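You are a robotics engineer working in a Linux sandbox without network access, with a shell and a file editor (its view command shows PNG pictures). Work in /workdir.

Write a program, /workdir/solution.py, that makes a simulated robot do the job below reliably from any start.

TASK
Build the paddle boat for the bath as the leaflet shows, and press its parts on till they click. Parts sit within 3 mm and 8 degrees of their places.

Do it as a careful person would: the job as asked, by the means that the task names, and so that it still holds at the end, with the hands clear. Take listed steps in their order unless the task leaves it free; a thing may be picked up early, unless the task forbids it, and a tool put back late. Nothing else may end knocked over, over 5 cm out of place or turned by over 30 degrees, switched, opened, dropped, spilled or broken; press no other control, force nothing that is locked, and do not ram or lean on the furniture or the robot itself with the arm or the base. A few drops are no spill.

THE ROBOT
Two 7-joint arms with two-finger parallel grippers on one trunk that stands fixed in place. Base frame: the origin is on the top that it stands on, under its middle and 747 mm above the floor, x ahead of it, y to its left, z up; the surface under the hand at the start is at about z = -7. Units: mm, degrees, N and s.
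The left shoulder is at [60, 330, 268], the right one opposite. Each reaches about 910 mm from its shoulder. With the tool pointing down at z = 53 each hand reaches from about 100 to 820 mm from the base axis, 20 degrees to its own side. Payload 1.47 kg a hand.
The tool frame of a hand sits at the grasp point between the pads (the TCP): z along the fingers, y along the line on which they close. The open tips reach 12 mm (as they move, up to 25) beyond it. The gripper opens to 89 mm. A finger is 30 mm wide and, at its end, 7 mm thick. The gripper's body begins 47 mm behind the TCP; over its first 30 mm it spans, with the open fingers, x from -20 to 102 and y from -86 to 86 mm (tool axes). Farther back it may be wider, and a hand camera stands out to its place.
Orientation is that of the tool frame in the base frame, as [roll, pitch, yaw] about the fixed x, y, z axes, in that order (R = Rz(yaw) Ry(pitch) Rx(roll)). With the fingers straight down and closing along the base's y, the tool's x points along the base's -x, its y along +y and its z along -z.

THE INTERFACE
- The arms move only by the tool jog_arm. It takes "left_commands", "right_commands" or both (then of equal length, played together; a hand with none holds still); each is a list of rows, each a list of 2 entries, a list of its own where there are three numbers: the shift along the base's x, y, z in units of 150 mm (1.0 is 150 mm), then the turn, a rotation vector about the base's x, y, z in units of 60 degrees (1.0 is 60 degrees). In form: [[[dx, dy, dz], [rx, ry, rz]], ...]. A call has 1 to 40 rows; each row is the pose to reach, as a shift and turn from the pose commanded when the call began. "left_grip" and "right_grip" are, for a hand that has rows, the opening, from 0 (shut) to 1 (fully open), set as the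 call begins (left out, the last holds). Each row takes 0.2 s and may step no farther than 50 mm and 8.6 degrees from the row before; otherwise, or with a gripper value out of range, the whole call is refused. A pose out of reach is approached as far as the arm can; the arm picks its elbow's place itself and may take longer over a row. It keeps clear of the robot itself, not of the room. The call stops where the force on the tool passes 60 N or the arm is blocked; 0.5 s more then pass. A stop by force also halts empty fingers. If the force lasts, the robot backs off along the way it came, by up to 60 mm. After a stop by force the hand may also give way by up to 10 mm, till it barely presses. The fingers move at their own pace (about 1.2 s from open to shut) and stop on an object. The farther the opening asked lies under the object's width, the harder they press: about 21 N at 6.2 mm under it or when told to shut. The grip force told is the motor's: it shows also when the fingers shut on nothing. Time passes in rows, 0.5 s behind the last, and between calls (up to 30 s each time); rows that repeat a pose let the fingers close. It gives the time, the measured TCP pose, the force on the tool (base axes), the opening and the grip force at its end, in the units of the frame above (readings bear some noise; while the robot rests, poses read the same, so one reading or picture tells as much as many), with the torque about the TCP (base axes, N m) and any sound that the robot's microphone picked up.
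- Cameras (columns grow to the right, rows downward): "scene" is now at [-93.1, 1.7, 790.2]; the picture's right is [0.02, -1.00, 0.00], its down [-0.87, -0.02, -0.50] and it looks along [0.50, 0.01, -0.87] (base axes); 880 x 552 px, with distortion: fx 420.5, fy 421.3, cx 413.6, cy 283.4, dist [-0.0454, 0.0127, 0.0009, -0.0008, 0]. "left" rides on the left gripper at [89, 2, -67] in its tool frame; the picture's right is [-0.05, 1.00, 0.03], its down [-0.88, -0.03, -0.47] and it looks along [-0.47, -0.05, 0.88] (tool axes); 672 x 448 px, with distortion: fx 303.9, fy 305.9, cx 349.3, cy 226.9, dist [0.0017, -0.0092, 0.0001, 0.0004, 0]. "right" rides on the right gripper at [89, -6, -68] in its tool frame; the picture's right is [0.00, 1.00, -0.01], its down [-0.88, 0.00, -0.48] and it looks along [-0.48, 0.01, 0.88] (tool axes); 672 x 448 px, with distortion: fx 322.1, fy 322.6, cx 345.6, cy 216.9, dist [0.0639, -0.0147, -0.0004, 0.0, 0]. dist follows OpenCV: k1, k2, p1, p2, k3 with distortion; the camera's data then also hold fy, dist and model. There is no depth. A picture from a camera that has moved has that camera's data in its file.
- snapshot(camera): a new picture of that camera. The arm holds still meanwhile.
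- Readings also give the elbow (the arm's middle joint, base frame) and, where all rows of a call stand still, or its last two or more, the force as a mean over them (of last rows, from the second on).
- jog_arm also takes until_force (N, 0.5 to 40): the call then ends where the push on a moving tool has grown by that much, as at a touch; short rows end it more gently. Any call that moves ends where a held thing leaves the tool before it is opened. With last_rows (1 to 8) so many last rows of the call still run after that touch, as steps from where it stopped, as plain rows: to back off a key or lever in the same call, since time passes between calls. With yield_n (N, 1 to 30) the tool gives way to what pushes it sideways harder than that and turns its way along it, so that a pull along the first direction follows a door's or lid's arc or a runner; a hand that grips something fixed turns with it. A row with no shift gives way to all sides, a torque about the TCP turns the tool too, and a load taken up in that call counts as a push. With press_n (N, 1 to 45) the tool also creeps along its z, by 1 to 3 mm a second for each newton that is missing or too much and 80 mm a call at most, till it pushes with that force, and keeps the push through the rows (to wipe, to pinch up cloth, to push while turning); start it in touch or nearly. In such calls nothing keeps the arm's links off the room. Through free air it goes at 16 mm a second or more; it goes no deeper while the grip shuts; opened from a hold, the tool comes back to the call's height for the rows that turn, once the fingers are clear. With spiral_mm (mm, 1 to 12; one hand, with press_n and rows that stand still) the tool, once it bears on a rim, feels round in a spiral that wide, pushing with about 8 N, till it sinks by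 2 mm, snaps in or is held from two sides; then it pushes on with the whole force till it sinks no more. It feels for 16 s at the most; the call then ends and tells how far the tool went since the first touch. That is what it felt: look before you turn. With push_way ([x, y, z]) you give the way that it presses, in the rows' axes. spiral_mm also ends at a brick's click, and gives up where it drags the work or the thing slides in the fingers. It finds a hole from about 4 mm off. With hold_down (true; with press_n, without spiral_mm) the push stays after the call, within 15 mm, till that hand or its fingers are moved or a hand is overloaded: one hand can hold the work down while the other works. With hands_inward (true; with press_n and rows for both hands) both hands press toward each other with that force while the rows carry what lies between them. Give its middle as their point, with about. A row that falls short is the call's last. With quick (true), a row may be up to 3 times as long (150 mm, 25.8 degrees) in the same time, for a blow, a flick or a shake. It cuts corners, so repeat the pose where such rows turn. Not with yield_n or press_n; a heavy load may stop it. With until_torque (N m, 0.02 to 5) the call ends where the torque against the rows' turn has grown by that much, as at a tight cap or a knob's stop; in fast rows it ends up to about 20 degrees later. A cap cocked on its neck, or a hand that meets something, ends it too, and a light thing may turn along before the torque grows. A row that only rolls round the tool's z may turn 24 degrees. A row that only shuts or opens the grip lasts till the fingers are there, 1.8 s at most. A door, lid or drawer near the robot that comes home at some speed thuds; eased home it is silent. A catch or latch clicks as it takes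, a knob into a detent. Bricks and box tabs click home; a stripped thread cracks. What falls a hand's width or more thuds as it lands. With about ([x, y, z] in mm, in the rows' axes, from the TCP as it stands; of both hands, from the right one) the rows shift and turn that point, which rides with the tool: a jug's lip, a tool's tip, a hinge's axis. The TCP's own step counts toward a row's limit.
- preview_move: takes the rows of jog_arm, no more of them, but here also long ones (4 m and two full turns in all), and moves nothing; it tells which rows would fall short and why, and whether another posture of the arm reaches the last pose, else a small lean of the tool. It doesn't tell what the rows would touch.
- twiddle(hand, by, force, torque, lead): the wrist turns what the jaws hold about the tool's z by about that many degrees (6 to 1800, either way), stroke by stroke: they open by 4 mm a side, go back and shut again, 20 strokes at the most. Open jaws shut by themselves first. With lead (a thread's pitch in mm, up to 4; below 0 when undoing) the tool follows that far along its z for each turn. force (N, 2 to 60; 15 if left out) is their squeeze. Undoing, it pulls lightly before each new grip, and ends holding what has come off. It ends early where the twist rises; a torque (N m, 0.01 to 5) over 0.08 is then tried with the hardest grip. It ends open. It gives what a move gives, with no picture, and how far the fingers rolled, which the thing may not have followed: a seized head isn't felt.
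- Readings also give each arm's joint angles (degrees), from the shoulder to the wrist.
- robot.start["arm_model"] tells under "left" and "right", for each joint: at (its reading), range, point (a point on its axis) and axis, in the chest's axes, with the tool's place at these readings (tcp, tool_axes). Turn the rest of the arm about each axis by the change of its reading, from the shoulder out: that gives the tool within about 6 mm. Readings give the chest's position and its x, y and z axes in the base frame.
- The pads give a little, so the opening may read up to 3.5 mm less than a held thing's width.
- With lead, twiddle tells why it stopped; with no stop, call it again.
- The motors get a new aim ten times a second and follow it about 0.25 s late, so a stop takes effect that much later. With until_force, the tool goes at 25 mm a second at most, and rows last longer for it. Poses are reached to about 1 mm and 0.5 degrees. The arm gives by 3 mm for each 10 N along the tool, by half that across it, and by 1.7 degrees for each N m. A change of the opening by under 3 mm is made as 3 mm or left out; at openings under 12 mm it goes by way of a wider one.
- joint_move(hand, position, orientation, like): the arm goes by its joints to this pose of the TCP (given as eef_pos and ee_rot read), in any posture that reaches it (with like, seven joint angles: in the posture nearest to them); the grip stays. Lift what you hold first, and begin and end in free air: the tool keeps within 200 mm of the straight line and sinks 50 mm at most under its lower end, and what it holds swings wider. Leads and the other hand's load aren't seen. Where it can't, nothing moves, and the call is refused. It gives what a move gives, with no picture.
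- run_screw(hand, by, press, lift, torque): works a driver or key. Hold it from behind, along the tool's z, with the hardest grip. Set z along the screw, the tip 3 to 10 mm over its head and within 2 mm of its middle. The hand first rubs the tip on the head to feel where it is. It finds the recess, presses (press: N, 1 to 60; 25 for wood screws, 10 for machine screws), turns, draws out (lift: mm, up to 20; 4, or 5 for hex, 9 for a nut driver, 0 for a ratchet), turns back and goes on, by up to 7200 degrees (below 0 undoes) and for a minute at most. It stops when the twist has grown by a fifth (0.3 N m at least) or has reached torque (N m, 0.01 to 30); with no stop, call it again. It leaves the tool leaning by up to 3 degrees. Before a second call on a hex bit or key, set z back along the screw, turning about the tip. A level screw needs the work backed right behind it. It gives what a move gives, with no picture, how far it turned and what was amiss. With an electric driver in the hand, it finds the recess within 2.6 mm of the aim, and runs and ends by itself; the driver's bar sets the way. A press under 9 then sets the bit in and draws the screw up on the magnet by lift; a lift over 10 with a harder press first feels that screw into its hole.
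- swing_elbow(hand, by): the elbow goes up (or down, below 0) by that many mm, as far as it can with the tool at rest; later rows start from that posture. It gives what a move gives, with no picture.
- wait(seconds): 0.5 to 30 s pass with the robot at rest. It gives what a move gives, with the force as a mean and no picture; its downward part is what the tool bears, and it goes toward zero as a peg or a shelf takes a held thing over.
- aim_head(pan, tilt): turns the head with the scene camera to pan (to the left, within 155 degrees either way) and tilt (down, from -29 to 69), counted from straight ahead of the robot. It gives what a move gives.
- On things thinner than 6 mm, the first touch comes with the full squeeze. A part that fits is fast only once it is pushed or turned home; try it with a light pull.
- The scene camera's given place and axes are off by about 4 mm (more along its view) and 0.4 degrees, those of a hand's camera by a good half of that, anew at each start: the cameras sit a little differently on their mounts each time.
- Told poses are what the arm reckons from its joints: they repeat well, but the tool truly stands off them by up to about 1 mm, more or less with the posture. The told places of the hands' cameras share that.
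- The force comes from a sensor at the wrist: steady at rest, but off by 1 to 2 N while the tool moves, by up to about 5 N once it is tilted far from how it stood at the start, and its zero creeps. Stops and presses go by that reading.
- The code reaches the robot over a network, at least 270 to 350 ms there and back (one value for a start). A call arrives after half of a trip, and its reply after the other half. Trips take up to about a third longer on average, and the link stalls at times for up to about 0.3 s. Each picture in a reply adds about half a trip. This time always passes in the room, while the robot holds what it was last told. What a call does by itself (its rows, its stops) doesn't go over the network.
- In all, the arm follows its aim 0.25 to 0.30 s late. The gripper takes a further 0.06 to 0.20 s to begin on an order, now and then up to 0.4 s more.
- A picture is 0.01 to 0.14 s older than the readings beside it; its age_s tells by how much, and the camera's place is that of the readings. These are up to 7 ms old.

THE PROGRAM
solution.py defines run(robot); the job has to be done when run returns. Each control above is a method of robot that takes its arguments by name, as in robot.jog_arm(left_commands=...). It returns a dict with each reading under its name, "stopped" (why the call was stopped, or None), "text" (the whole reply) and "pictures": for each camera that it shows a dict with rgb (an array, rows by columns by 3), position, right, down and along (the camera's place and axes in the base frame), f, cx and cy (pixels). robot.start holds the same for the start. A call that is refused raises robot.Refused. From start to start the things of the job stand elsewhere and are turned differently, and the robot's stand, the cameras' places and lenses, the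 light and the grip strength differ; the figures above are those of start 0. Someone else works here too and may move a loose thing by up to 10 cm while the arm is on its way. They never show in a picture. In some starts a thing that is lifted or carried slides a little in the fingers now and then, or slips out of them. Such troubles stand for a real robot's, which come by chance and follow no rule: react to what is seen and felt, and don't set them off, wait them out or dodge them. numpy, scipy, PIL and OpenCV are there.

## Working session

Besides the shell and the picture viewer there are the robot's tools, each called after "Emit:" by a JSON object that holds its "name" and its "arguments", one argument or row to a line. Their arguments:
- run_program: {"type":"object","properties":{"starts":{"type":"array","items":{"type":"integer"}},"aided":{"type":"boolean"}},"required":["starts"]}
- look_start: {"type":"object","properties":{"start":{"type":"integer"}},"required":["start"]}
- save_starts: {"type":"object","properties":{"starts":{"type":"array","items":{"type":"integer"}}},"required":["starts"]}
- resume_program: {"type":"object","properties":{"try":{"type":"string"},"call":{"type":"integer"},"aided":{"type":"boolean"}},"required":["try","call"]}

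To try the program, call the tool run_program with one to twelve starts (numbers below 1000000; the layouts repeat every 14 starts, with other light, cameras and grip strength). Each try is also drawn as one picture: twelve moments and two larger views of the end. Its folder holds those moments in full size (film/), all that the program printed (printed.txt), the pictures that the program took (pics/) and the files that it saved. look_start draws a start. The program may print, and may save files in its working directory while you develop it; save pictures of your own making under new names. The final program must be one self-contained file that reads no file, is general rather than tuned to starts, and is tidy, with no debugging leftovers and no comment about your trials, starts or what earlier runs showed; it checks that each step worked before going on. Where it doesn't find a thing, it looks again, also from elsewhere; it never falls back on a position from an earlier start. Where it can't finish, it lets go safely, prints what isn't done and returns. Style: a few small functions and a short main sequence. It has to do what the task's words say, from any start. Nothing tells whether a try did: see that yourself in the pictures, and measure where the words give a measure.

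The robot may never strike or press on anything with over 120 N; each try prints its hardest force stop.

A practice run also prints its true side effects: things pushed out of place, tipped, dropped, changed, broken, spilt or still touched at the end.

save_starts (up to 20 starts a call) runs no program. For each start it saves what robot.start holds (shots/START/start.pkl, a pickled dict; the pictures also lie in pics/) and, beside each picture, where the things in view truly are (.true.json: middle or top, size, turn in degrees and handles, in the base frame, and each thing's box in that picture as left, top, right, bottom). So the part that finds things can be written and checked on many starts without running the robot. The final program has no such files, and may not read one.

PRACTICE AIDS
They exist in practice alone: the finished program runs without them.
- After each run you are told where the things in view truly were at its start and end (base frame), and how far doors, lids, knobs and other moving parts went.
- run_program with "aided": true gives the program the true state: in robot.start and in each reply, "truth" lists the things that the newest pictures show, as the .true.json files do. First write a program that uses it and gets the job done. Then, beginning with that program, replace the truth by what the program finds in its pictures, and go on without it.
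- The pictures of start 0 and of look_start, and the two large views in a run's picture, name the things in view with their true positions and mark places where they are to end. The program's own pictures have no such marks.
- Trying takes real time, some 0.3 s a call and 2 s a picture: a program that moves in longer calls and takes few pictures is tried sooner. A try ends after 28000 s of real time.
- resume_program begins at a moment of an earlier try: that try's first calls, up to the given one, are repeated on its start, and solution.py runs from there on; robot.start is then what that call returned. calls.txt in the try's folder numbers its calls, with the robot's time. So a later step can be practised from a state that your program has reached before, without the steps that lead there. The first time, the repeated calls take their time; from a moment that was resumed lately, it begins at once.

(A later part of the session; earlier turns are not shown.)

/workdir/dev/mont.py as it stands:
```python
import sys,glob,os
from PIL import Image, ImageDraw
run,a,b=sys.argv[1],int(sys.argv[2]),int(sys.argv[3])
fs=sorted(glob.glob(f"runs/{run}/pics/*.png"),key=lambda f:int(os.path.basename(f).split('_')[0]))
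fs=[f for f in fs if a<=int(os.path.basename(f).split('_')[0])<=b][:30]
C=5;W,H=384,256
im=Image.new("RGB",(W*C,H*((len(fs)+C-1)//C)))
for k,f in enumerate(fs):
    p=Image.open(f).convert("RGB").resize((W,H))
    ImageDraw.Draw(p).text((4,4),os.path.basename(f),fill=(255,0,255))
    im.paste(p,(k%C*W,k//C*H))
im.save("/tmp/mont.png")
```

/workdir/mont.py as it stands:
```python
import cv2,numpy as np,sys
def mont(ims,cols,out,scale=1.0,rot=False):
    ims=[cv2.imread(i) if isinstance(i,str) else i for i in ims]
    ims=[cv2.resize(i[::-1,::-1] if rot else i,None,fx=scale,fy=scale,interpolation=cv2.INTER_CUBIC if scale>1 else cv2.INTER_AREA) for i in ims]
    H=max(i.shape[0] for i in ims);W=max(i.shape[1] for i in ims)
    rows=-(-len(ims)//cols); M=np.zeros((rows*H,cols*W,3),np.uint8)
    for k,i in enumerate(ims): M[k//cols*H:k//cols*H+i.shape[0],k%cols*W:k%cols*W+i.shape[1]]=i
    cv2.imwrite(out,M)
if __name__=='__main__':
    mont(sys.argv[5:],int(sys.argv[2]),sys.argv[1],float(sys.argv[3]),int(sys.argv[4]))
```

```bash
cd /workdir && head -5 runs/047_start128/calls.txt | cut -c1-300; grep -n -i -E "stop|force" runs/047_start128/calls.txt | cut -c1-200 | head -20
```

```text
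1 1.0 s jog_arm
2 2.0 s jog_arm
3 5.5 s joint_move
4 9.4 s joint_move
5 9.7 s snapshot
```

View /workdir/runs/047_start128/film.png

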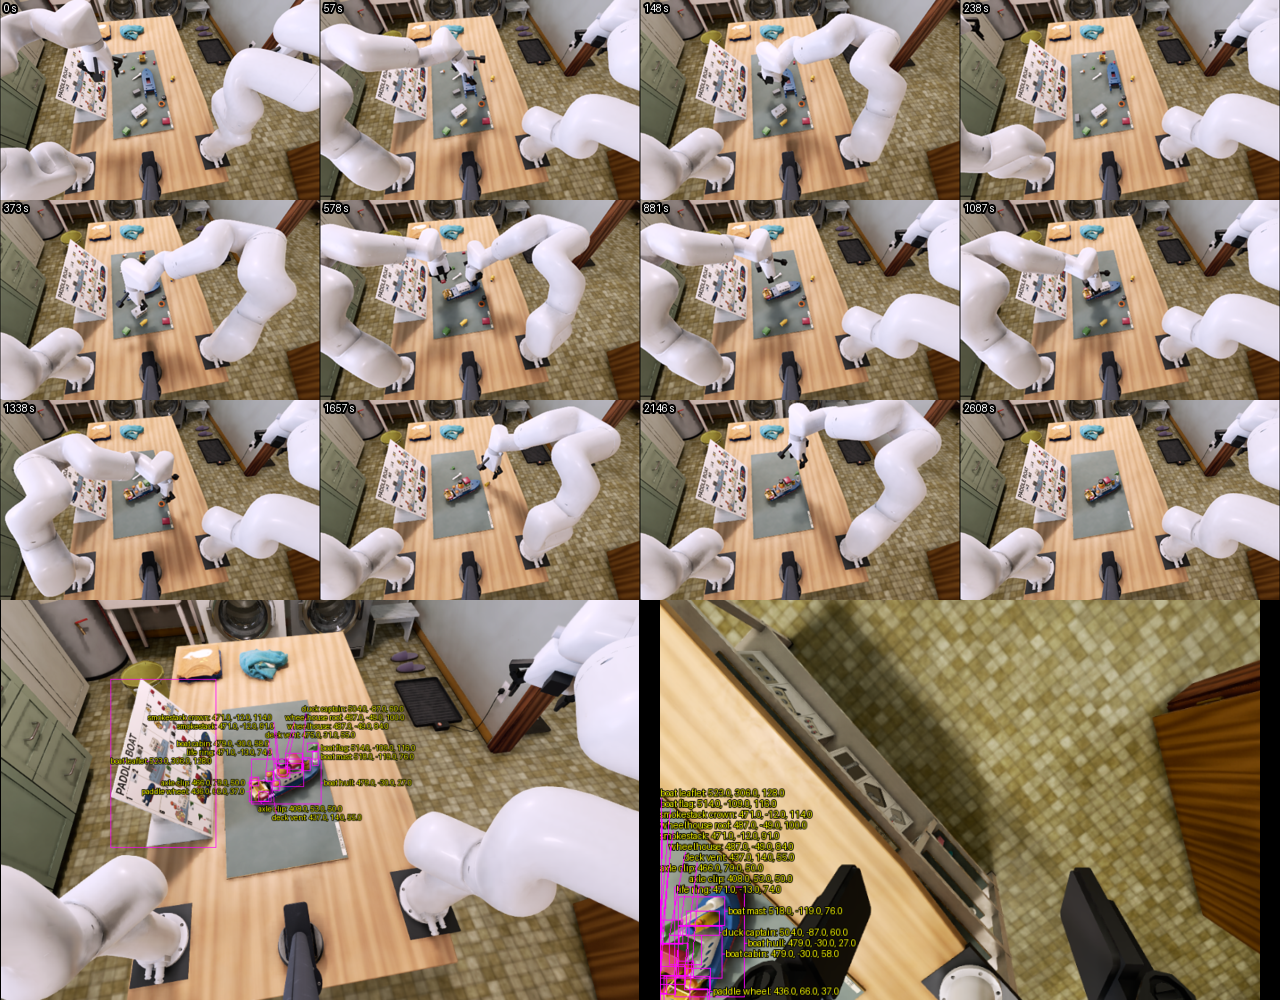

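```bash
cd /workdir && wc -l src/*; cat src/j_*.py
```

```text
    87 src/a_geometry.py
   101 src/b_shapes.py
   128 src/c_parts.py
   163 src/d_views.py
   161 src/e_finding.py
   138 src/f_arm.py
    97 src/g_hand.py
   184 src/h_bench.py
   119 src/i_moving.py
   223 src/j_survey.py
   231 src/k_grasps.py
   421 src/l_skills.py
  2053 total


# ---------------------------------------------------------------- the first look round

def fit_boat(bench, views, doubt=(4, 4, 0, 0, 0, 3, 0), focus=None, needed=0.0):
    """Corrects the boat's pose, and the kit's size if that is in doubt; tells whether the boat showed clearly."""
    shape, others, spans = bench.boat().shape, bench.things([bench.hull, *bench.joined()]), (26, 18, 12, 8, 4, 3, 2, 2)
    at, share = max((fit(views, shape, bench.hull.at, doubt, others, spans[k:], focus=focus) for k in (0, 2, 4)),
                    key=lambda pair: pair[1])
    if share < needed:
        raise Failed("the boat has moved")
    if share > 0.4:
        bench.move_boat(at)
    return share > 0.4


def find_boat(bench, views, size_doubt):
    """Searches some views for the boat and gives its pose."""
    boat, found = bench.boat(), []
    places, clarity = blobs(views, bench.hull.shape, [30])
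    for place in places[list(spread_out(places, -clarity, 3, 50))]:
        near = best_views(views, place, boat.shape.radius, [], 4)
        found += [refine(near, boat.shape, at, [], (8, 8, 4, 0, 0, 5, size_doubt), spans=(14, 10, 7, 5, 3, 2))
                  for at in near and guesses(near, boat, UPRIGHT, place, [3])]
    match = best_match(found)
    if match.share < 0.25:
        raise Failed("the hull is not to be seen")
    return match.at


def board_patches(views, level):
    """Stretched poses of the board that cover the patches of about its colour and size."""
    for likeness in (195, 165, 125):
        shown = plan_view(views, [255 * (view.colours[BOARD] > likeness) for view in views], level)
        for cutoff in (0.3, 0.45, 0.6, 0.75):
            labels = ndimage.label(ndimage.binary_opening(shown > cutoff, np.ones((4, 4))))[0].ravel()
            for label in np.flatnonzero(np.bincount(labels)[1:] > 4000) + 1:
                middle, size, angle = cv2.minAreaRect(np.float32(grid(MAP_X, MAP_Y)[labels == label]))
                stretch = (np.sort(size)[::-1] + 2) / BOARD_SIZE[:2]
                if np.abs(stretch - 1).max() < 0.15:
                    yield pose((*middle, level)) @ yawed(angle + 90 * (size[0] < size[1])) @ np.diag([*stretch, 1, 1])


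def find_board(bench, views):
    """Takes the patch with the clearest outline for the board, and trims it to its edges."""
    def clarity(at):
        return fit(views, BOARD_TOP, at, (0, 0, 0.1, 0, 0, 0, 0), spans=(4,))[1]

    board = max(board_patches(views, bench.hull.at[2, 3]), key=clarity, default=None)
    if board is None:
        raise Failed("the board is not to be seen")
    for side in circle(range(0, 360, 90)):
        board = max((board @ pose((*side * out / 2, 0)) @ np.diag([*1 + np.abs(side) * out / BOARD_SIZE[:2], 1, 1])
                     for out in range(-24, 10, 3)), key=clarity)
    bench.board = board


def find_leaflet(bench, views):
    """The leaflet leans back from one of the board's long edges; its print tells which."""
    def printed(at):
        points = apply(at, LEAFLET.dust)
        seen = [(view, view.project(points)[0]) for view in views]
        return np.concatenate([view.read(view.edges.max(0), px[view.shows(px)]) for view, px in seen] + [[0]]).mean()

    at = max((levelled(bench.board) @ yawed(side) @ pose((0, 188, -1.5)) for side in (0, 180)), key=printed)
    fits = [fit(views, LEAFLET, at @ pose(shift), (15, 8, 1, 0, 0, 2, 3),
                spans=(16, 12, 8, 5, 3, 2), frame=at, silhouette=True)
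            for shift in grid([-16, 0, 16], [-10, 0, 10], [0])]
    fitted, share = max(fits, key=lambda pair: pair[1])
    bench.leaflet = fitted if share > 0.3 else at


def overview(bench):
    """Pictures from high above the whole table; leaves both hands parked."""
    views = []
    for hand in bench.hands:
        hand.jog(UP * max(330 - hand.tool[2, 3], 0), opening=FULL_OPENING)
    park(bench, bench.hands[1])
    for hand in bench.hands:
        for swivel, wrist in ((62, 60), (30, 60), (22, 30), (-2, 60), (-40, 60)):
            travel(bench, hand, np.r_[swivel, PARKED[1:5], wrist, 0])
            views.append(hand.picture())
    return views


def learn_cameras(bench, views):
    """Finds each camera's true place and its colour cast."""
    for hand in bench.hands:
        hand.calibrate([view for view in views if view.hand is hand])
    bench.move_boat(find_boat(bench, views, 4))
    for hand in bench.hands:
        hand.tint = board_tint([view for view in views if view.hand is hand], bench.hull.at[:3, 3])


def sweep(bench, distance):
    """Closer pictures of the board and of the table round it, by both hands."""
    points, views = apply(bench.board, grid([-300, -100, 100, 300], [-130, 130], [0])), []
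    for hand, point in itertools.product(bench.hands, sorted(points, key=lambda p: p[1])):
        if norm(point - hand.arm.shoulder) < 880:
            with suppress(Failed):
                views.append(look_at(bench, point, distance, [hand]))
    return views


def measure_hull(bench, views):
    """Close views of the hull give the kit's size and the board's height."""
    bench.move_boat(levelled(bench.hull.at))
    fit_boat(bench, views, (4, 4, 4, 0, 0, 3, 3), needed=0.4)
    bench.board[2, 3] += bench.hull.at[2, 3] - bench.ground(bench.hull.at[:3, 3], 20)


def match_near(bench, views, part, place, count=3):
    """The way in which a part is likeliest to be lying near a place, on the ground or on the boat."""
    def plausible(at):
        return not bench.taken(part, at) and best_views(near, apply(at, part.shape.middle), part.shape.radius, others)

    others = bench.things([part])
    near = best_views(views, place, part.shape.radius, others, count)
    found = [refine(near, part.shape, at, others, (5, 5, 3, 9, 9, 9, 0), favour, spans=(8, 6, 4, 3, 2, 2))
             for rests, favour in ((part.kind.rests, 0.98), (part.kind.rare, 0.97 if part.tumbled else 0.9))
             for at in near and guesses(near, part, rests, place, bench.levels(place))]
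    return best_match((match for match in found if plausible(match.at)), "proof")


def search(bench, views, part, levels):
    """The most credible match for a part among the patches of its colours on some levels."""
    places, clarity = blobs(views, part.shape, levels)
    chance, best, most = clarity * bench.likelihood(places), NO_MATCH, 0
    for rank, i in enumerate(spread_out(places, -chance, 30, 15)):
        if chance[i] and best.share < SURE + 0.1 * (rank < 10):
            match = match_near(bench, views, part, places[i])
            if 0.35 < match.share < SURE:
                match = best_match([match, match_near(bench, views, part, apply(match.at, part.shape.middle))])
            if (credit := match.share * match.proof * chance[i] ** 0.25) > most:
                best, most = match, credit
    return best


def find_parts(bench, views, enough, heights=(14,)):
    """Looks at some heights for the parts whose places aren't known, the large ones first."""
    for part in sorted(bench.parts, key=lambda part: -np.prod(np.ptp(part.shape.corners, axis=0))):
        if part.at is None:
            match = search(bench, views, part, np.add(heights, bench.board[2, 3]))
            part.at = match.at if match.share > enough else None


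def sighting(bench, view, part):
    """The direction, in the tool's axes, in which a view shows a part's middle, if it does so clearly."""
    frame = pose(part.middle - view.eye) @ view.camera
    at, share = fit([view], part.shape, part.at, (5, 5, 0, 0, 0, 0, 0), bench.things([part]), frame=frame)
    return unit(apply(at, part.shape.middle) - view.eye) @ view.tool[:3, :3] if share > 0.55 else None


def tune_camera(bench, hand, views):
    """Shifts and turns a camera on its mount till its lines of sight to each part meet in one point."""
    seen = [(k, view.tool, ray) for k, part in enumerate(bench.placed()) for view in views
            if view.hand is hand and view.shows(view.project(part.middle)[0])
            and (ray := sighting(bench, view, part)) is not None]
    if len(seen) < 20:
        return
    which, tools, rays = map(np.array, zip(*seen))
    same = which[:, None] == which

    def misses(x):
        change = pose(x[:3], x[3:])
        eyes, ways = (tools @ change @ hand.mount)[:, :3, 3:], (tools @ change)[:, :3, :3] @ rays[..., None]
        across = (np.eye(3) - ways * ways.transpose(0, 2, 1)) * -250 * ways[:, 2:] / eyes[:, 2:]
        meet = np.linalg.pinv(np.tensordot(same, across, 1), 1e-6) @ np.tensordot(same, across @ eyes, 1)
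        return np.r_[(across @ (meet - eyes)).ravel(), 0.7 * x]

    x = least_squares(misses, np.zeros(6), loss="soft_l1", f_scale=0.5).x
    hand.remount(pose(x[:3], x[3:]) @ hand.mount, views)


def turn_to_beak(bench, views, duck, at):
    """A pose of the duck, turned about its axis so that the beak lies on the orange in some views."""
    def shown(there):
        points, total = apply(there, BEAK[0][1:-1, ::2].reshape(-1, 3) * bench.scale), 0
        for view in views:
            orange = view.read(view.colours[ORANGE], view.project(points)[0]) / 255
            total += (orange - 0.08) @ ~hidden(view.eye, points, [(duck.shape, there)])
        return total

    return max((at @ yawed(angle) for angle in range(0, 360, 4)), key=shown)


def settle(bench, views, part, count, enough):
    """Corrects a loose part's pose by the views that show it best, or forgets it if it isn't there."""
    others = bench.things([part])
    views = best_views(views, part.middle, part.shape.radius, others, count)
    match = best_match([refine(views, part.shape, part.at, others),
                        match_near(bench, views, part, part.middle, count)], "proof")
    if 0.15 < match.share < 0.6:
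        askew = [refine(views, part.shape, match.at @ pose(UP * 3, (*tilt, 0)), others, spans=(10, 7, 5, 3, 2))
                 for tilt in 16 * circle(range(0, 360, 60))]
        match = best_match([match, *(each for each in askew if each.share > match.share + 0.2)])
    if part.name == "duck":
        facing = turn_to_beak(bench, views, part, match.at)
        match = best_match(refine(views, part.shape, facing @ yawed(angle), others, spans=(3, 2, 2))
                           for angle in range(-24, 25, 8))
    if lean(match.at) < 10:
        level = levelled(match.at @ pose(2 * part.shape.middle)) @ pose(-2 * part.shape.middle)
        upright = refine(views, part.shape, level, others, (2, 2, 2, 0, 0, 8, 0), spans=(4, 3, 2, 2))
        on_edge = abs(bench.inside_board(part.middle)) < part.shape.radius
        match = upright if upright.share > (0.9 if on_edge else 0.8) * match.share else match
    part.at = bench.grounded(part.shape, match.at) if match.share > enough else None


def survey(bench):
    """Finds the board, the leaflet, the hull and the parts, and calibrates the cameras on them."""
    views = overview(bench)
    learn_cameras(bench, views)
    find_board(bench, views)
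    find_leaflet(bench, views)
    views += sweep(bench, 300) + look_round(bench, bench.hull.middle, 215, 3)
    measure_hull(bench, views[-3:])
    find_parts(bench, views, 0.5)
    for hand in bench.hands:
        tune_camera(bench, hand, views)
    measure_hull(bench, views[-3:])
    for part in bench.loose():
        settle(bench, views, part, 3, SURE)
    find_parts(bench, views, 0.47)
```

```bash
cd /workdir && cat src/l_skills.py
```

```text
# ---------------------------------------------------------------- keeping track

ALL_HEIGHTS = (14, 36, 62, 94, 126)


def locate_boat(bench):
    """Measures the boat's pose anew, level or else askew, after a wider look if it has gone."""
    for distance in (330, 400, 470, 470):
        at = levelled(bench.hull.at)
        at[2, 3] = bench.ground(at[:3, 3], 20)
        bench.move_boat(at)
        views = look_round(bench, bench.hull.middle, 230, 2)
        if fit_boat(bench, views) or fit_boat(bench, views, (6, 6, 10, 10, 6, 4, 0)):
            return
        with suppress(Failed):
            bench.move_boat(find_boat(bench, views + look_round(bench, bench.hull.middle, distance, 2), 0))
    raise Failed("the boat is not to be found")


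def locate(bench, part):
    """Looks at a loose part and its neighbours, after a mishap from all round, and searches for any that have gone."""
    part.tumbled |= bench.restless > 0
    for attempt in range(6):
        enough = 0.47 - attempt * (0.02 + bench.restless / 1000)
        if part.at is None:
            find_parts(bench, sweep(bench, 240 + 25 * attempt), enough, ALL_HEIGHTS)
            continue
        place, known = part.middle, len(bench.placed())
        views = look_round(bench, place, 200, 5 if part.tumbled or part.name == "duck" and lean(part.at) < 10 else 2)
        for other in bench.loose():
            if norm((other.middle - place)[:2]) < 110:
                settle(bench, views, other, len(views), enough - 0.05)
                other.tumbled |= other.at is None
        seen = part.at is not None
        if len(bench.placed()) < known:
            find_parts(bench, views + look_round(bench, place, 330, 2), enough, ALL_HEIGHTS)
        if seen:
            return
    raise Failed(f"the {part.name} is not to be found")


def follow_held(bench, hand, view):
    """Notes where a view shows the held part, which may have slid along the fingers."""
    part, at, along = hand.held, view.tool @ inverse(hand.grasp), view.tool[:3, 2]
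    view.cover(view.fingers)
    fits = [fit([view], part.shape, pose(slide * along) @ at, (1, 0.3, 1, 0, 0, 2 * (part.kind.turn == 360), 0),
                bench.things(), (9, 6, 4, 2, 2), pose(at[:3, 3] - view.tool[:3, 3]) @ view.tool, focus=np.zeros(3))
            for slide in (-3, 0, 3, 6, 9)]
    now, share = max(fits, key=lambda pair: pair[1] - 0.02 * apart(at, pair[0])[0])
    if share < 0.27 - bench.restless / 200:
        raise Failed(f"the {part.name} has turned in the fingers")
    sight = apply(now, part.shape.middle) - view.eye
    misjudged_depth = sight / (sight @ along) * np.clip(between(at, now)[0] @ along / 2, -0.8, 0.8)
    hand.grasp = inverse(pose(-misjudged_depth) @ now) @ view.tool


def take_aim(bench, hand, needed):
    """Notes where a new picture shows the held part and the boat; tells whether the boat showed clearly."""
    part, view = hand.held, hand.picture()
    follow_held(bench, hand, view)
    view.cover([*view.robot, apply(view.tool @ inverse(hand.grasp), part.shape.corners)])
    return fit_boat(bench, [view], focus=part.step.place, needed=needed)


def check_seated(bench, part, views):
    """Looks whether a part sits in its place, and from other sides too if some views leave a doubt."""
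    match = refine(views, part.shape, part.at, bench.things([part]), (1, 1, 1, 0, 0, 0, 0))
    if match.share < 0.4 or apart(match.at, part.at)[0] > 3:
        if len(views) > 1:
            raise Failed(f"the {part.name} isn't in its place")
        check_seated(bench, part, look_round(bench, part.middle, 200, 3))


# ---------------------------------------------------------------- handling

def lower(hand, tool, slack=3.5):
    """A guarded move down to a tool pose."""
    hand.glide(tool, step=5, until_force=6)
    if apart(hand.tool, tool)[0] > slack:
        raise Failed("something is in the way")


def come_down(hand, tool, slack=3.5):
    for each in (hand.arm.drawn_back(tool), tool):
        lower(hand, each, slack)


def check_grip(hand, width):
    if abs(hand.width - width) > min(4, 0.7 * width):
        raise Failed("the fingers don't hold the part")


def lift(hand):
    hand.glide(hand.arm.drawn_back(hand.tool))
    hand.jog(UP * HOVER)


def let_go(hand, opening):
    """Opens the fingers, notes where the part was left, and draws the hand up."""
    if hand.held:
        hand.held.at, hand.held = hand.tool @ inverse(hand.grasp), None
    hand.jog(opening=opening)
    lift(hand)
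    hand.jog(opening=FULL_OPENING)


def grip_part(bench, part, plan):
    """Goes over a part, makes sure that it is still there, and shuts the fingers on it."""
    if plan.cost == np.inf:
        raise Failed(f"no way to take the {part.name}")
    hand, grip = plan.hand, inverse(part.at) @ plan.pick.tool
    park(bench, hand.other)
    travel(bench, hand, plan.pick.above)
    match = refine([hand.picture()], part.shape, part.at, bench.things([part]), (1, 1, 0, 0, 0, 0, 0))
    if match.share < 0.3 - bench.restless / 200:
        raise Failed(f"the {part.name} has moved")
    try:
        hand.jog(opening=plan.pick.opening)
        come_down(hand, match.at @ grip)
        hand.jog(opening=0)
        check_grip(hand, plan.width)
    except Failed:
        let_go(hand, plan.pick.opening)
        raise
    slip, twist = between(np.eye(4), inverse(match.at @ grip) @ hand.tool)
    hand.held, hand.grasp, part.at = part, grip @ pose(slip * [1, 0, 1], twist * [0, 1, 0]), None


def put_back(bench, part, plan):
    """Returns a held part to where it was taken or, if it has slipped out, notes it on the ground below."""
    hand = plan.hand
    hand.jog(UP * np.clip(plan.place.tool[2, 3] + HOVER - hand.tool[2, 3], 0, HOVER))
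    if hand.width > 5:
        with suppress(Failed):
            park(bench, hand.other)
            travel(bench, hand, plan.pick.above)
            come_down(hand, plan.pick.tool)
        hand.jog(UP * (plan.pick.tool[2, 3] - hand.tool[2, 3]), step=5, until_force=4)
    let_go(hand, plan.pick.opening)
    part.at = resting(part.shape, part.at, [*part.middle[:2], bench.ground(part.middle)])


@contextmanager
def holding(bench, part, plan):
    """Takes a part over its goal; puts it back if something fails while it is held."""
    grip_part(bench, part, plan)
    try:
        lift(plan.hand)
        check_grip(plan.hand, plan.width)
        travel(bench, plan.hand, plan.place.above)
        check_grip(plan.hand, plan.width)
        yield plan.hand
    finally:
        if plan.hand.held:
            put_back(bench, part, plan)


def carry(bench, part, plan):
    """Takes a part to another place on the board."""
    with holding(bench, part, plan) as hand:
        with suppress(Failed):
            follow_held(bench, hand, hand.picture())
        come_down(hand, pose(UP * -0.5) @ plan.goal @ hand.grasp, slack=10)
        let_go(hand, plan.place.opening)


def shove(bench, part):
    """Pushes a part that no hand can take to a more open spot."""
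    plan = least(plan_shove(bench, hand, part) for hand in bench.hands)
    if plan.cost == np.inf:
        raise Failed(f"no way to take the {part.name}")
    park(bench, plan.hand.other)
    plan.hand.jog(opening=0)
    travel(bench, plan.hand, plan.pick.above)
    try:
        come_down(plan.hand, plan.pick.tool)
        plan.hand.glide(plan.place.tool, step=5, until_force=6)
        part.at, part.tumbled = pose(between(plan.place.tool, plan.hand.tool)[0] * [1, 1, 0]) @ plan.goal, True
    finally:
        let_go(plan.hand, 0)


def hand_over(bench, flag):
    """Stands the flag up with both hands, as its pennant is in the way of one; tells whether they could reach."""
    cost, giving, taking = least(plan_handover(bench, hand, flag) for hand in bench.hands)
    if cost > 200:
        return False
    taker = taking.hand
    with holding(bench, flag, giving) as giver:
        follow_held(bench, giver, giver.picture())
        travel(bench, taker, taking.pick.above)
        taker.jog(opening=taking.pick.opening)
        try:
            lower(taker, giver.tool @ inverse(giving.goal @ giver.grasp) @ taking.pick.tool)
            taker.jog(opening=0)
            check_grip(taker, taking.width)
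            giver.jog(opening=giving.pick.opening)
            giver.held, flag.at = None, taking.goal
            giver.jog(giver.tool[:3, 2] * -HOVER)
            giver.jog(opening=FULL_OPENING)
            park(bench, giver)
            travel(bench, taker, taking.place.above)
            check_grip(taker, taking.width)
            come_down(taker, pose(UP * -0.5) @ taking.place.tool, slack=10)
        finally:
            let_go(taker, taking.place.opening)
    return True


def press(hand, most):
    """Pushes down harder and harder, against the arm's drift, till a click or a force; gives the way back."""
    start, rest, total = hand.tool, hand.force, np.zeros((2, 3))
    while not hand.clicked and (push := hand.force - rest)[2] < most and (depth := -total[0, 2]) < 50:
        stride = min(2 + 0.6 * depth, 7, (most + 3 - push[2]) * (depth + 1) / max(push[2], 1))
        shift, turn = between(hand.tool, start)
        move = (total + [shift + 0.15 * push, turn]) * (depth + stride) / max(depth, 2) - total
        move[0, 2] = -stride
        total += move
        if hand.jog(*move):
            return 0 * total
        if not hand.clicked and hand.tool[2, 3] < start[2, 3] - 9:
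            raise Failed("the push finds no hold")
    return between(pose(start[:3, 3] + total[0], total[1]) @ pose(-start[:3, 3]) @ start, hand.tool)


def slide_on(bench, hand, goal):
    """Aims the held part at a pose in its seat, and feels for the place at which it slides on."""
    def over(height):
        return pose(UP * height) @ bench.seat(hand.held) @ goal @ hand.grasp

    def down():
        return hand.clicked or hand.tool[2, 3] < over(min(0.55 * step.travel, 4.5))[2, 3]

    def astray():
        return take_aim(bench, hand, 0.25) and norm((over(0) - hand.tool)[:2, 3]) > 3.5

    step, hand.clicked = hand.held.step, False
    for nudge in np.r_[[(0, 0)], (1.3 + bench.restless / 20) * circle(np.add([0, 180, 90, 270], 9 * bench.restless))]:
        lower(hand, over(step.travel + 10))
        take_aim(bench, hand, 0.4 if nudge.any() else 0.3)
        aside = pose(hand.tool[:3, :2] @ nudge * [1, 1, 0])
        hand.glide(aside @ over(step.travel + 3), step=5)
        hand.glide(aside @ over(0), step=1.5, until_force=4)
        for feeling in ({}, {"spiral_mm": 3}):
            if not (down() or step.drop):
                hand.jog(press_n=8, push_way=[0, 0, -1], **feeling)
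        if down() and (hand.clicked or step.drop or not astray()):
            if abs(twist := between(hand.tool, over(0))[1][2]) > 2.5 and not hand.clicked:
                hand.glide(hand.tool @ inverse(hand.grasp) @ yawed(twist) @ hand.grasp)
            return
        hand.jog(UP * (over(step.travel + 12)[2, 3] - hand.tool[2, 3]))
    raise Failed(f"the {step.name} doesn't slide on")


def plan_touch(bench, hand, other_posture, point):
    """The cost, the tool pose and the posture above it for holding shut fingertips just over a point of the boat."""
    ways = grid([-2.5, 0, 2.5], [-2.5, 0, 2.5], [fingertip(0) + 4], range(0, 360, 10))
    tools = np.array([bench.hull.at @ pose(point + way[:3]) @ yawed(way[3]) @ DOWN for way in ways])
    space = Space(bench, hand, other_posture)
    stops = visits(space, tools, 0, (0, 0))
    costs = stops.cost + 3 * norm(ways[:, :2], axis=1) + 0.1 * norm((stops.above - hand.posture) * JOINT_SWEEP, axis=1)
    costs += 100 * (space.hand_gaps(tools, grid(range(-15, 16), range(-7, 8), [fingertip(0)]), slice(1))[:, 0] < 2)
    return costs.min(), hand, tools[costs.argmin()], stops.above[costs.argmin()]


@contextmanager
def pressing(bench, hands, point, force):
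    """Pushes the shut fingers of one of some hands down on a point of the boat, till a click or a force."""
    cost, hand, tool, above = least(
        plan_touch(bench, hand, PARKED if hand.other in hands else hand.other.posture, point) for hand in hands)
    if cost == np.inf:
        raise Failed("no way to press on the boat")
    if hand.other in hands:
        park(bench, hand.other)
    hand.jog(opening=0)
    travel(bench, hand, above)
    hand.clicked, way_back = False, ()
    try:
        lower(hand, tool)
        hand.jog(UP * -8, step=1.5, until_force=3)
        way_back = press(hand, force)
        yield hand
    finally:
        hand.jog(*way_back)
        hand.jog(UP * HOVER)
        hand.jog(opening=FULL_OPENING)


def press_home(bench, part):
    """Presses on the top of a part that stands on its seat till it clicks."""
    top = part.shape.dust[norm(part.shape.dust[:, :2], axis=1) < 2, 2].max()
    point = np.multiply(part.step.place, bench.scale) + UP * top
    for force in (50, 55):
        with pressing(bench, fitters(bench, part, bench.hull.at), point, force) as hand:
            pass
        if hand.clicked:
            return
    raise Failed(f"the {part.name} doesn't click")


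def fit_on(bench, part, plan):
    """Takes a part to its seat and presses it home if it has a catch; for a clip, with the bow held down."""
    goal = inverse(bench.seat(part)) @ plan.goal
    with holding(bench, part, plan) as hand:
        take_aim(bench, hand, 0.4)
        with pressing(bench, [hand.other], FOREDECK * bench.scale, 15) if part.name == "clip" else nullcontext():
            unloaded = hand.force[2]
            slide_on(bench, hand, goal)
            if not part.step.drop:
                hand.jog(*press(hand, 9))
                hand.jog(UP * ARM_GIVE * np.clip(hand.force[2] - unloaded - 1, 0, 8))
            let_go(hand, plan.place.opening)
            views = [hand.picture()]
            fit_boat(bench, views, focus=part.step.place)
            part.at = bench.seat(part) @ pose(UP * -part.step.drop) @ goal
            if part.step.drop:
                check_seated(bench, part, views)
            elif not hand.clicked:
                press_home(bench, part)
    part.mounted = True


# ---------------------------------------------------------------- the job

def place_hull(bench):
    """Clears a site that suits both hands and puts the hull there."""
    for part in bench.parts:
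        if part.at is None:
            with suppress(Failed):
                locate(bench, part)
    site = choose_site(bench)
    for part in bench.loose():
        if part.at is None or crowding(bench, part, site) > 0:
            locate(bench, part)
            carry(bench, part, plan_staging(bench, part, site))
    carry(bench, bench.hull, best_plan(bench, bench.hull, [site]))
    measure_hull(bench, look_round(bench, bench.hull.middle, 215, 3))


def feel_level(bench):
    """Corrects the height of the hull and the board by a touch on the deck."""
    with pressing(bench, bench.hands, FOREDECK * bench.scale, 3) as hand:
        rise = hand.tool[2, 3] - fingertip(0) + PAD_GIVE - apply(bench.hull.at, FOREDECK * bench.scale)[2]
    if abs(rise) > 4:
        raise Failed("the deck isn't where it was seen")
    bench.board, bench.hull.at = pose(UP * rise) @ bench.board, pose(UP * rise) @ bench.hull.at


def wheel_slide(bench):
    """Looks how far the fitted wheel has slid along its axle."""
    wheel, views = bench.wheel, look_round(bench, bench.wheel.middle, 200, 2)
    fit_boat(bench, views, focus=wheel.step.place, needed=0.4)
    axle = bench.seat(wheel) @ pose(wheel.shape.middle)
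    match = best_match(refine(views, wheel.shape, axle @ pose((0, slide, 0), (0, spin, 0)) @ pose(-wheel.shape.middle),
                              bench.things([wheel]), (1, 3, 1, 0, 15, 0, 0), frame=axle)
                       for slide, spin in grid([-5, -2.5, 0, 2.5, 5], [-20, 0, 20]))
    if match.share < 0.35:
        raise Failed("the wheel isn't in its place")
    wheel.at = match.at
    return (inverse(axle) @ wheel.at)[1, 3]


def centre_wheel(bench):
    """Draws the wheel back to the middle between its bearings if it has slid aside."""
    for _ in range(4):
        if abs(slide := wheel_slide(bench)) < 1.5:
            return
        plan = best_plan(bench, bench.wheel, [bench.wheel.at @ pose((0, -slide, 0))])
        grip_part(bench, bench.wheel, plan)
        plan.hand.glide(plan.goal @ plan.hand.grasp, step=1.5, until_force=6)
        let_go(plan.hand, plan.place.opening)
    raise Failed("the wheel doesn't stay in the middle")


def mount(bench, part):
    """Stands a part up within reach, if need be, and fits it."""
    if part.name == "clip":
        centre_wheel(bench)
    for moves in range(7):
        locate(bench, part)
        if part.name == "flag" and abs(part.at[2, 1]) > 0.8 and hand_over(bench, part):
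            continue
        aslant = moves > 1
        plan = plan_fitting(bench, part, 25 if aslant else 6) if aslant or lean(part.at) < 50 else NO_PLAN
        staging = plan_staging(bench, part, bench.hull.at, 85 + 150 * moves) if plan.cost > 30 else NO_PLAN
        if plan.cost < staging.cost + 25 + 50 * moves:
            return fit_on(bench, part, plan)
        if staging.cost < np.inf:
            carry(bench, part, staging)
        else:
            shove(bench, part)
    raise Failed(f"the {part.name} can't be brought within reach")


def persist(bench, step, *arguments):
    """Tries a step several times, each time after a new look at the boat and in a somewhat other way."""
    for bench.restless in (0, 5, 10, 15, 20, 25, 8, 16, 24):
        try:
            if bench.restless and step is not survey:
                locate_boat(bench)
            return step(bench, *arguments)
        except (Failed, ArithmeticError, ValueError) as failure:
            reason = str(failure)
    raise Failed(reason)


def run(robot):
    bench = Bench(robot)
    try:
        for step in (survey, place_hull, feel_level):
            persist(bench, step)
        for part in bench.parts[1:]:
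            persist(bench, mount, part)
        persist(bench, centre_wheel)
    except Failed as failure:
        print(f"Stopped: {failure}. Not fitted:", ", ".join(p.name for p in bench.parts[1:] if not p.mounted))
    for hand in bench.hands:
        with suppress(Failed):
            park(bench, hand)
```

```bash
cd /workdir && for s in 127 128 129 130 131 132 133 134 136 137 138 139; do echo $s $(ls runs/047_start$s/pics/*.png | wc -l) $(tail -1 runs/047_start$s/calls.txt); done; ls runs/047_start128/pics | sort -n | tail -5; ls runs/047_start128/film
```

```text
127 221 970 2037.2 s joint_move
128 266 1252 2608.3 s joint_move
129 186 888 1944.6 s joint_move
130 186 880 1885.3 s joint_move
131 183 897 1905.5 s joint_move
132 224 1089 2244.1 s joint_move
133 186 914 1887.8 s joint_move
134 189 924 1897.9 s joint_move
136 275 1160 2540.5 s joint_move
137 176 872 1841.3 s joint_move
138 277 1186 2656.1 s joint_move
139 210 1048 2183.8 s joint_move
1307_right.png
1318_right.json
1318_right.png
1320_right.json
1320_right.png
00_0s.png
01_57s.png
02_148s.png
03_238s.png
04_373s.png
05_578s.png
06_881s.png
07_1087s.png
08_1338s.png
09_1657s.png
10_2146s.png
11_2608s.png
```

```bash
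cd /workdir && ls runs/047_start128/pics/*.png | xargs -n1 basename | sort -n | tr '\n' ' ' | sed 's/\.png//g; s/_right/R/g; s/_left/L/g'; python3 dev/mont.py 047_start128 790 940; cp /tmp/mont.png /tmp/m1.png; python3 dev/mont.py 047_start128 941 1100; cp /tmp/mont.png /tmp/m2.png; python3 dev/mont.py 047_start128 1101 1330; cp /tmp/mont.png /tmp/m3.png
```

```text
000L 000R 000_scene 006L 009L 011L 013L 016L 020R 022R 025R 027R 030R 034L 037L 039L 042L 044L 047L 049L 057R 059R 062R 065R 067R 070R 072R 075R 077R 080R 083R 085R 088R 097R 107R 116R 118R 120R 123R 125R 128R 135L 144L 153L 155L 158L 170L 172L 179R 188R 190R 198R 200R 202R 205R 213R 215R 219R 229R 243R 246R 251R 260R 263R 270R 272R 274R 277R 279R 281R 289R 298R 301R 307L 315L 326L 330L 340L 359L 361L 368R 371R 373R 382R 390R 392R 397L 406L 416L 420L 431L 449R 451R 454R 463R 472R 474R 479L 487L 499L 501L 503L 505L 508L 510L 513L 515L 523L 525L 528L 539L 552L 554L 557L 566L 575L 577L 579L 587L 589L 592L 603L 616L 618L 623R 633R 641R 643R 648L 657L 659L 664L 674L 676L 678L 684R 692R 694R 705R 708R 710R 716L 724L 726L 733L 735L 737L 740L 748L 751L 756L 767L 781L 783L 785L 794L 796L 799L 809L 824L 826L 831R 844R 846R 848R 850R 852R 855R 857R 859R 861R 863R 866R 869R 871R 873R 876R 885R 893R 895R 898R 900R 902R 905R 914R 916R 919R 927R 929R 932R 935R 946R 954R 957R 961R 970R 972R 975R 986R 999R 1001R 1007L 1016L 1024L 1026L 1028L 1038L 1058R 1061R 1064R 1072R 1074R 1079R 1089R 1121R 1124R 1126R 1128R 1131R 1133R 1135R 1137R 1145R 1147R 1153R 1156R 1159R 1169R 1181R 1183R 1185R 1187R 1190R 1192R 1194R 1196R 1198R 1200R 1202R 1205R 1207R 1209R 1213R 1222R 1230R 1232R 1234R 1236R 1239R 1242R 1250R 1258R 1260R 1262R 1264R 1266R 1272L 1280L 1282L 1286L 1297L 1299L 1302L 1307R 1318R 1320R 
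```

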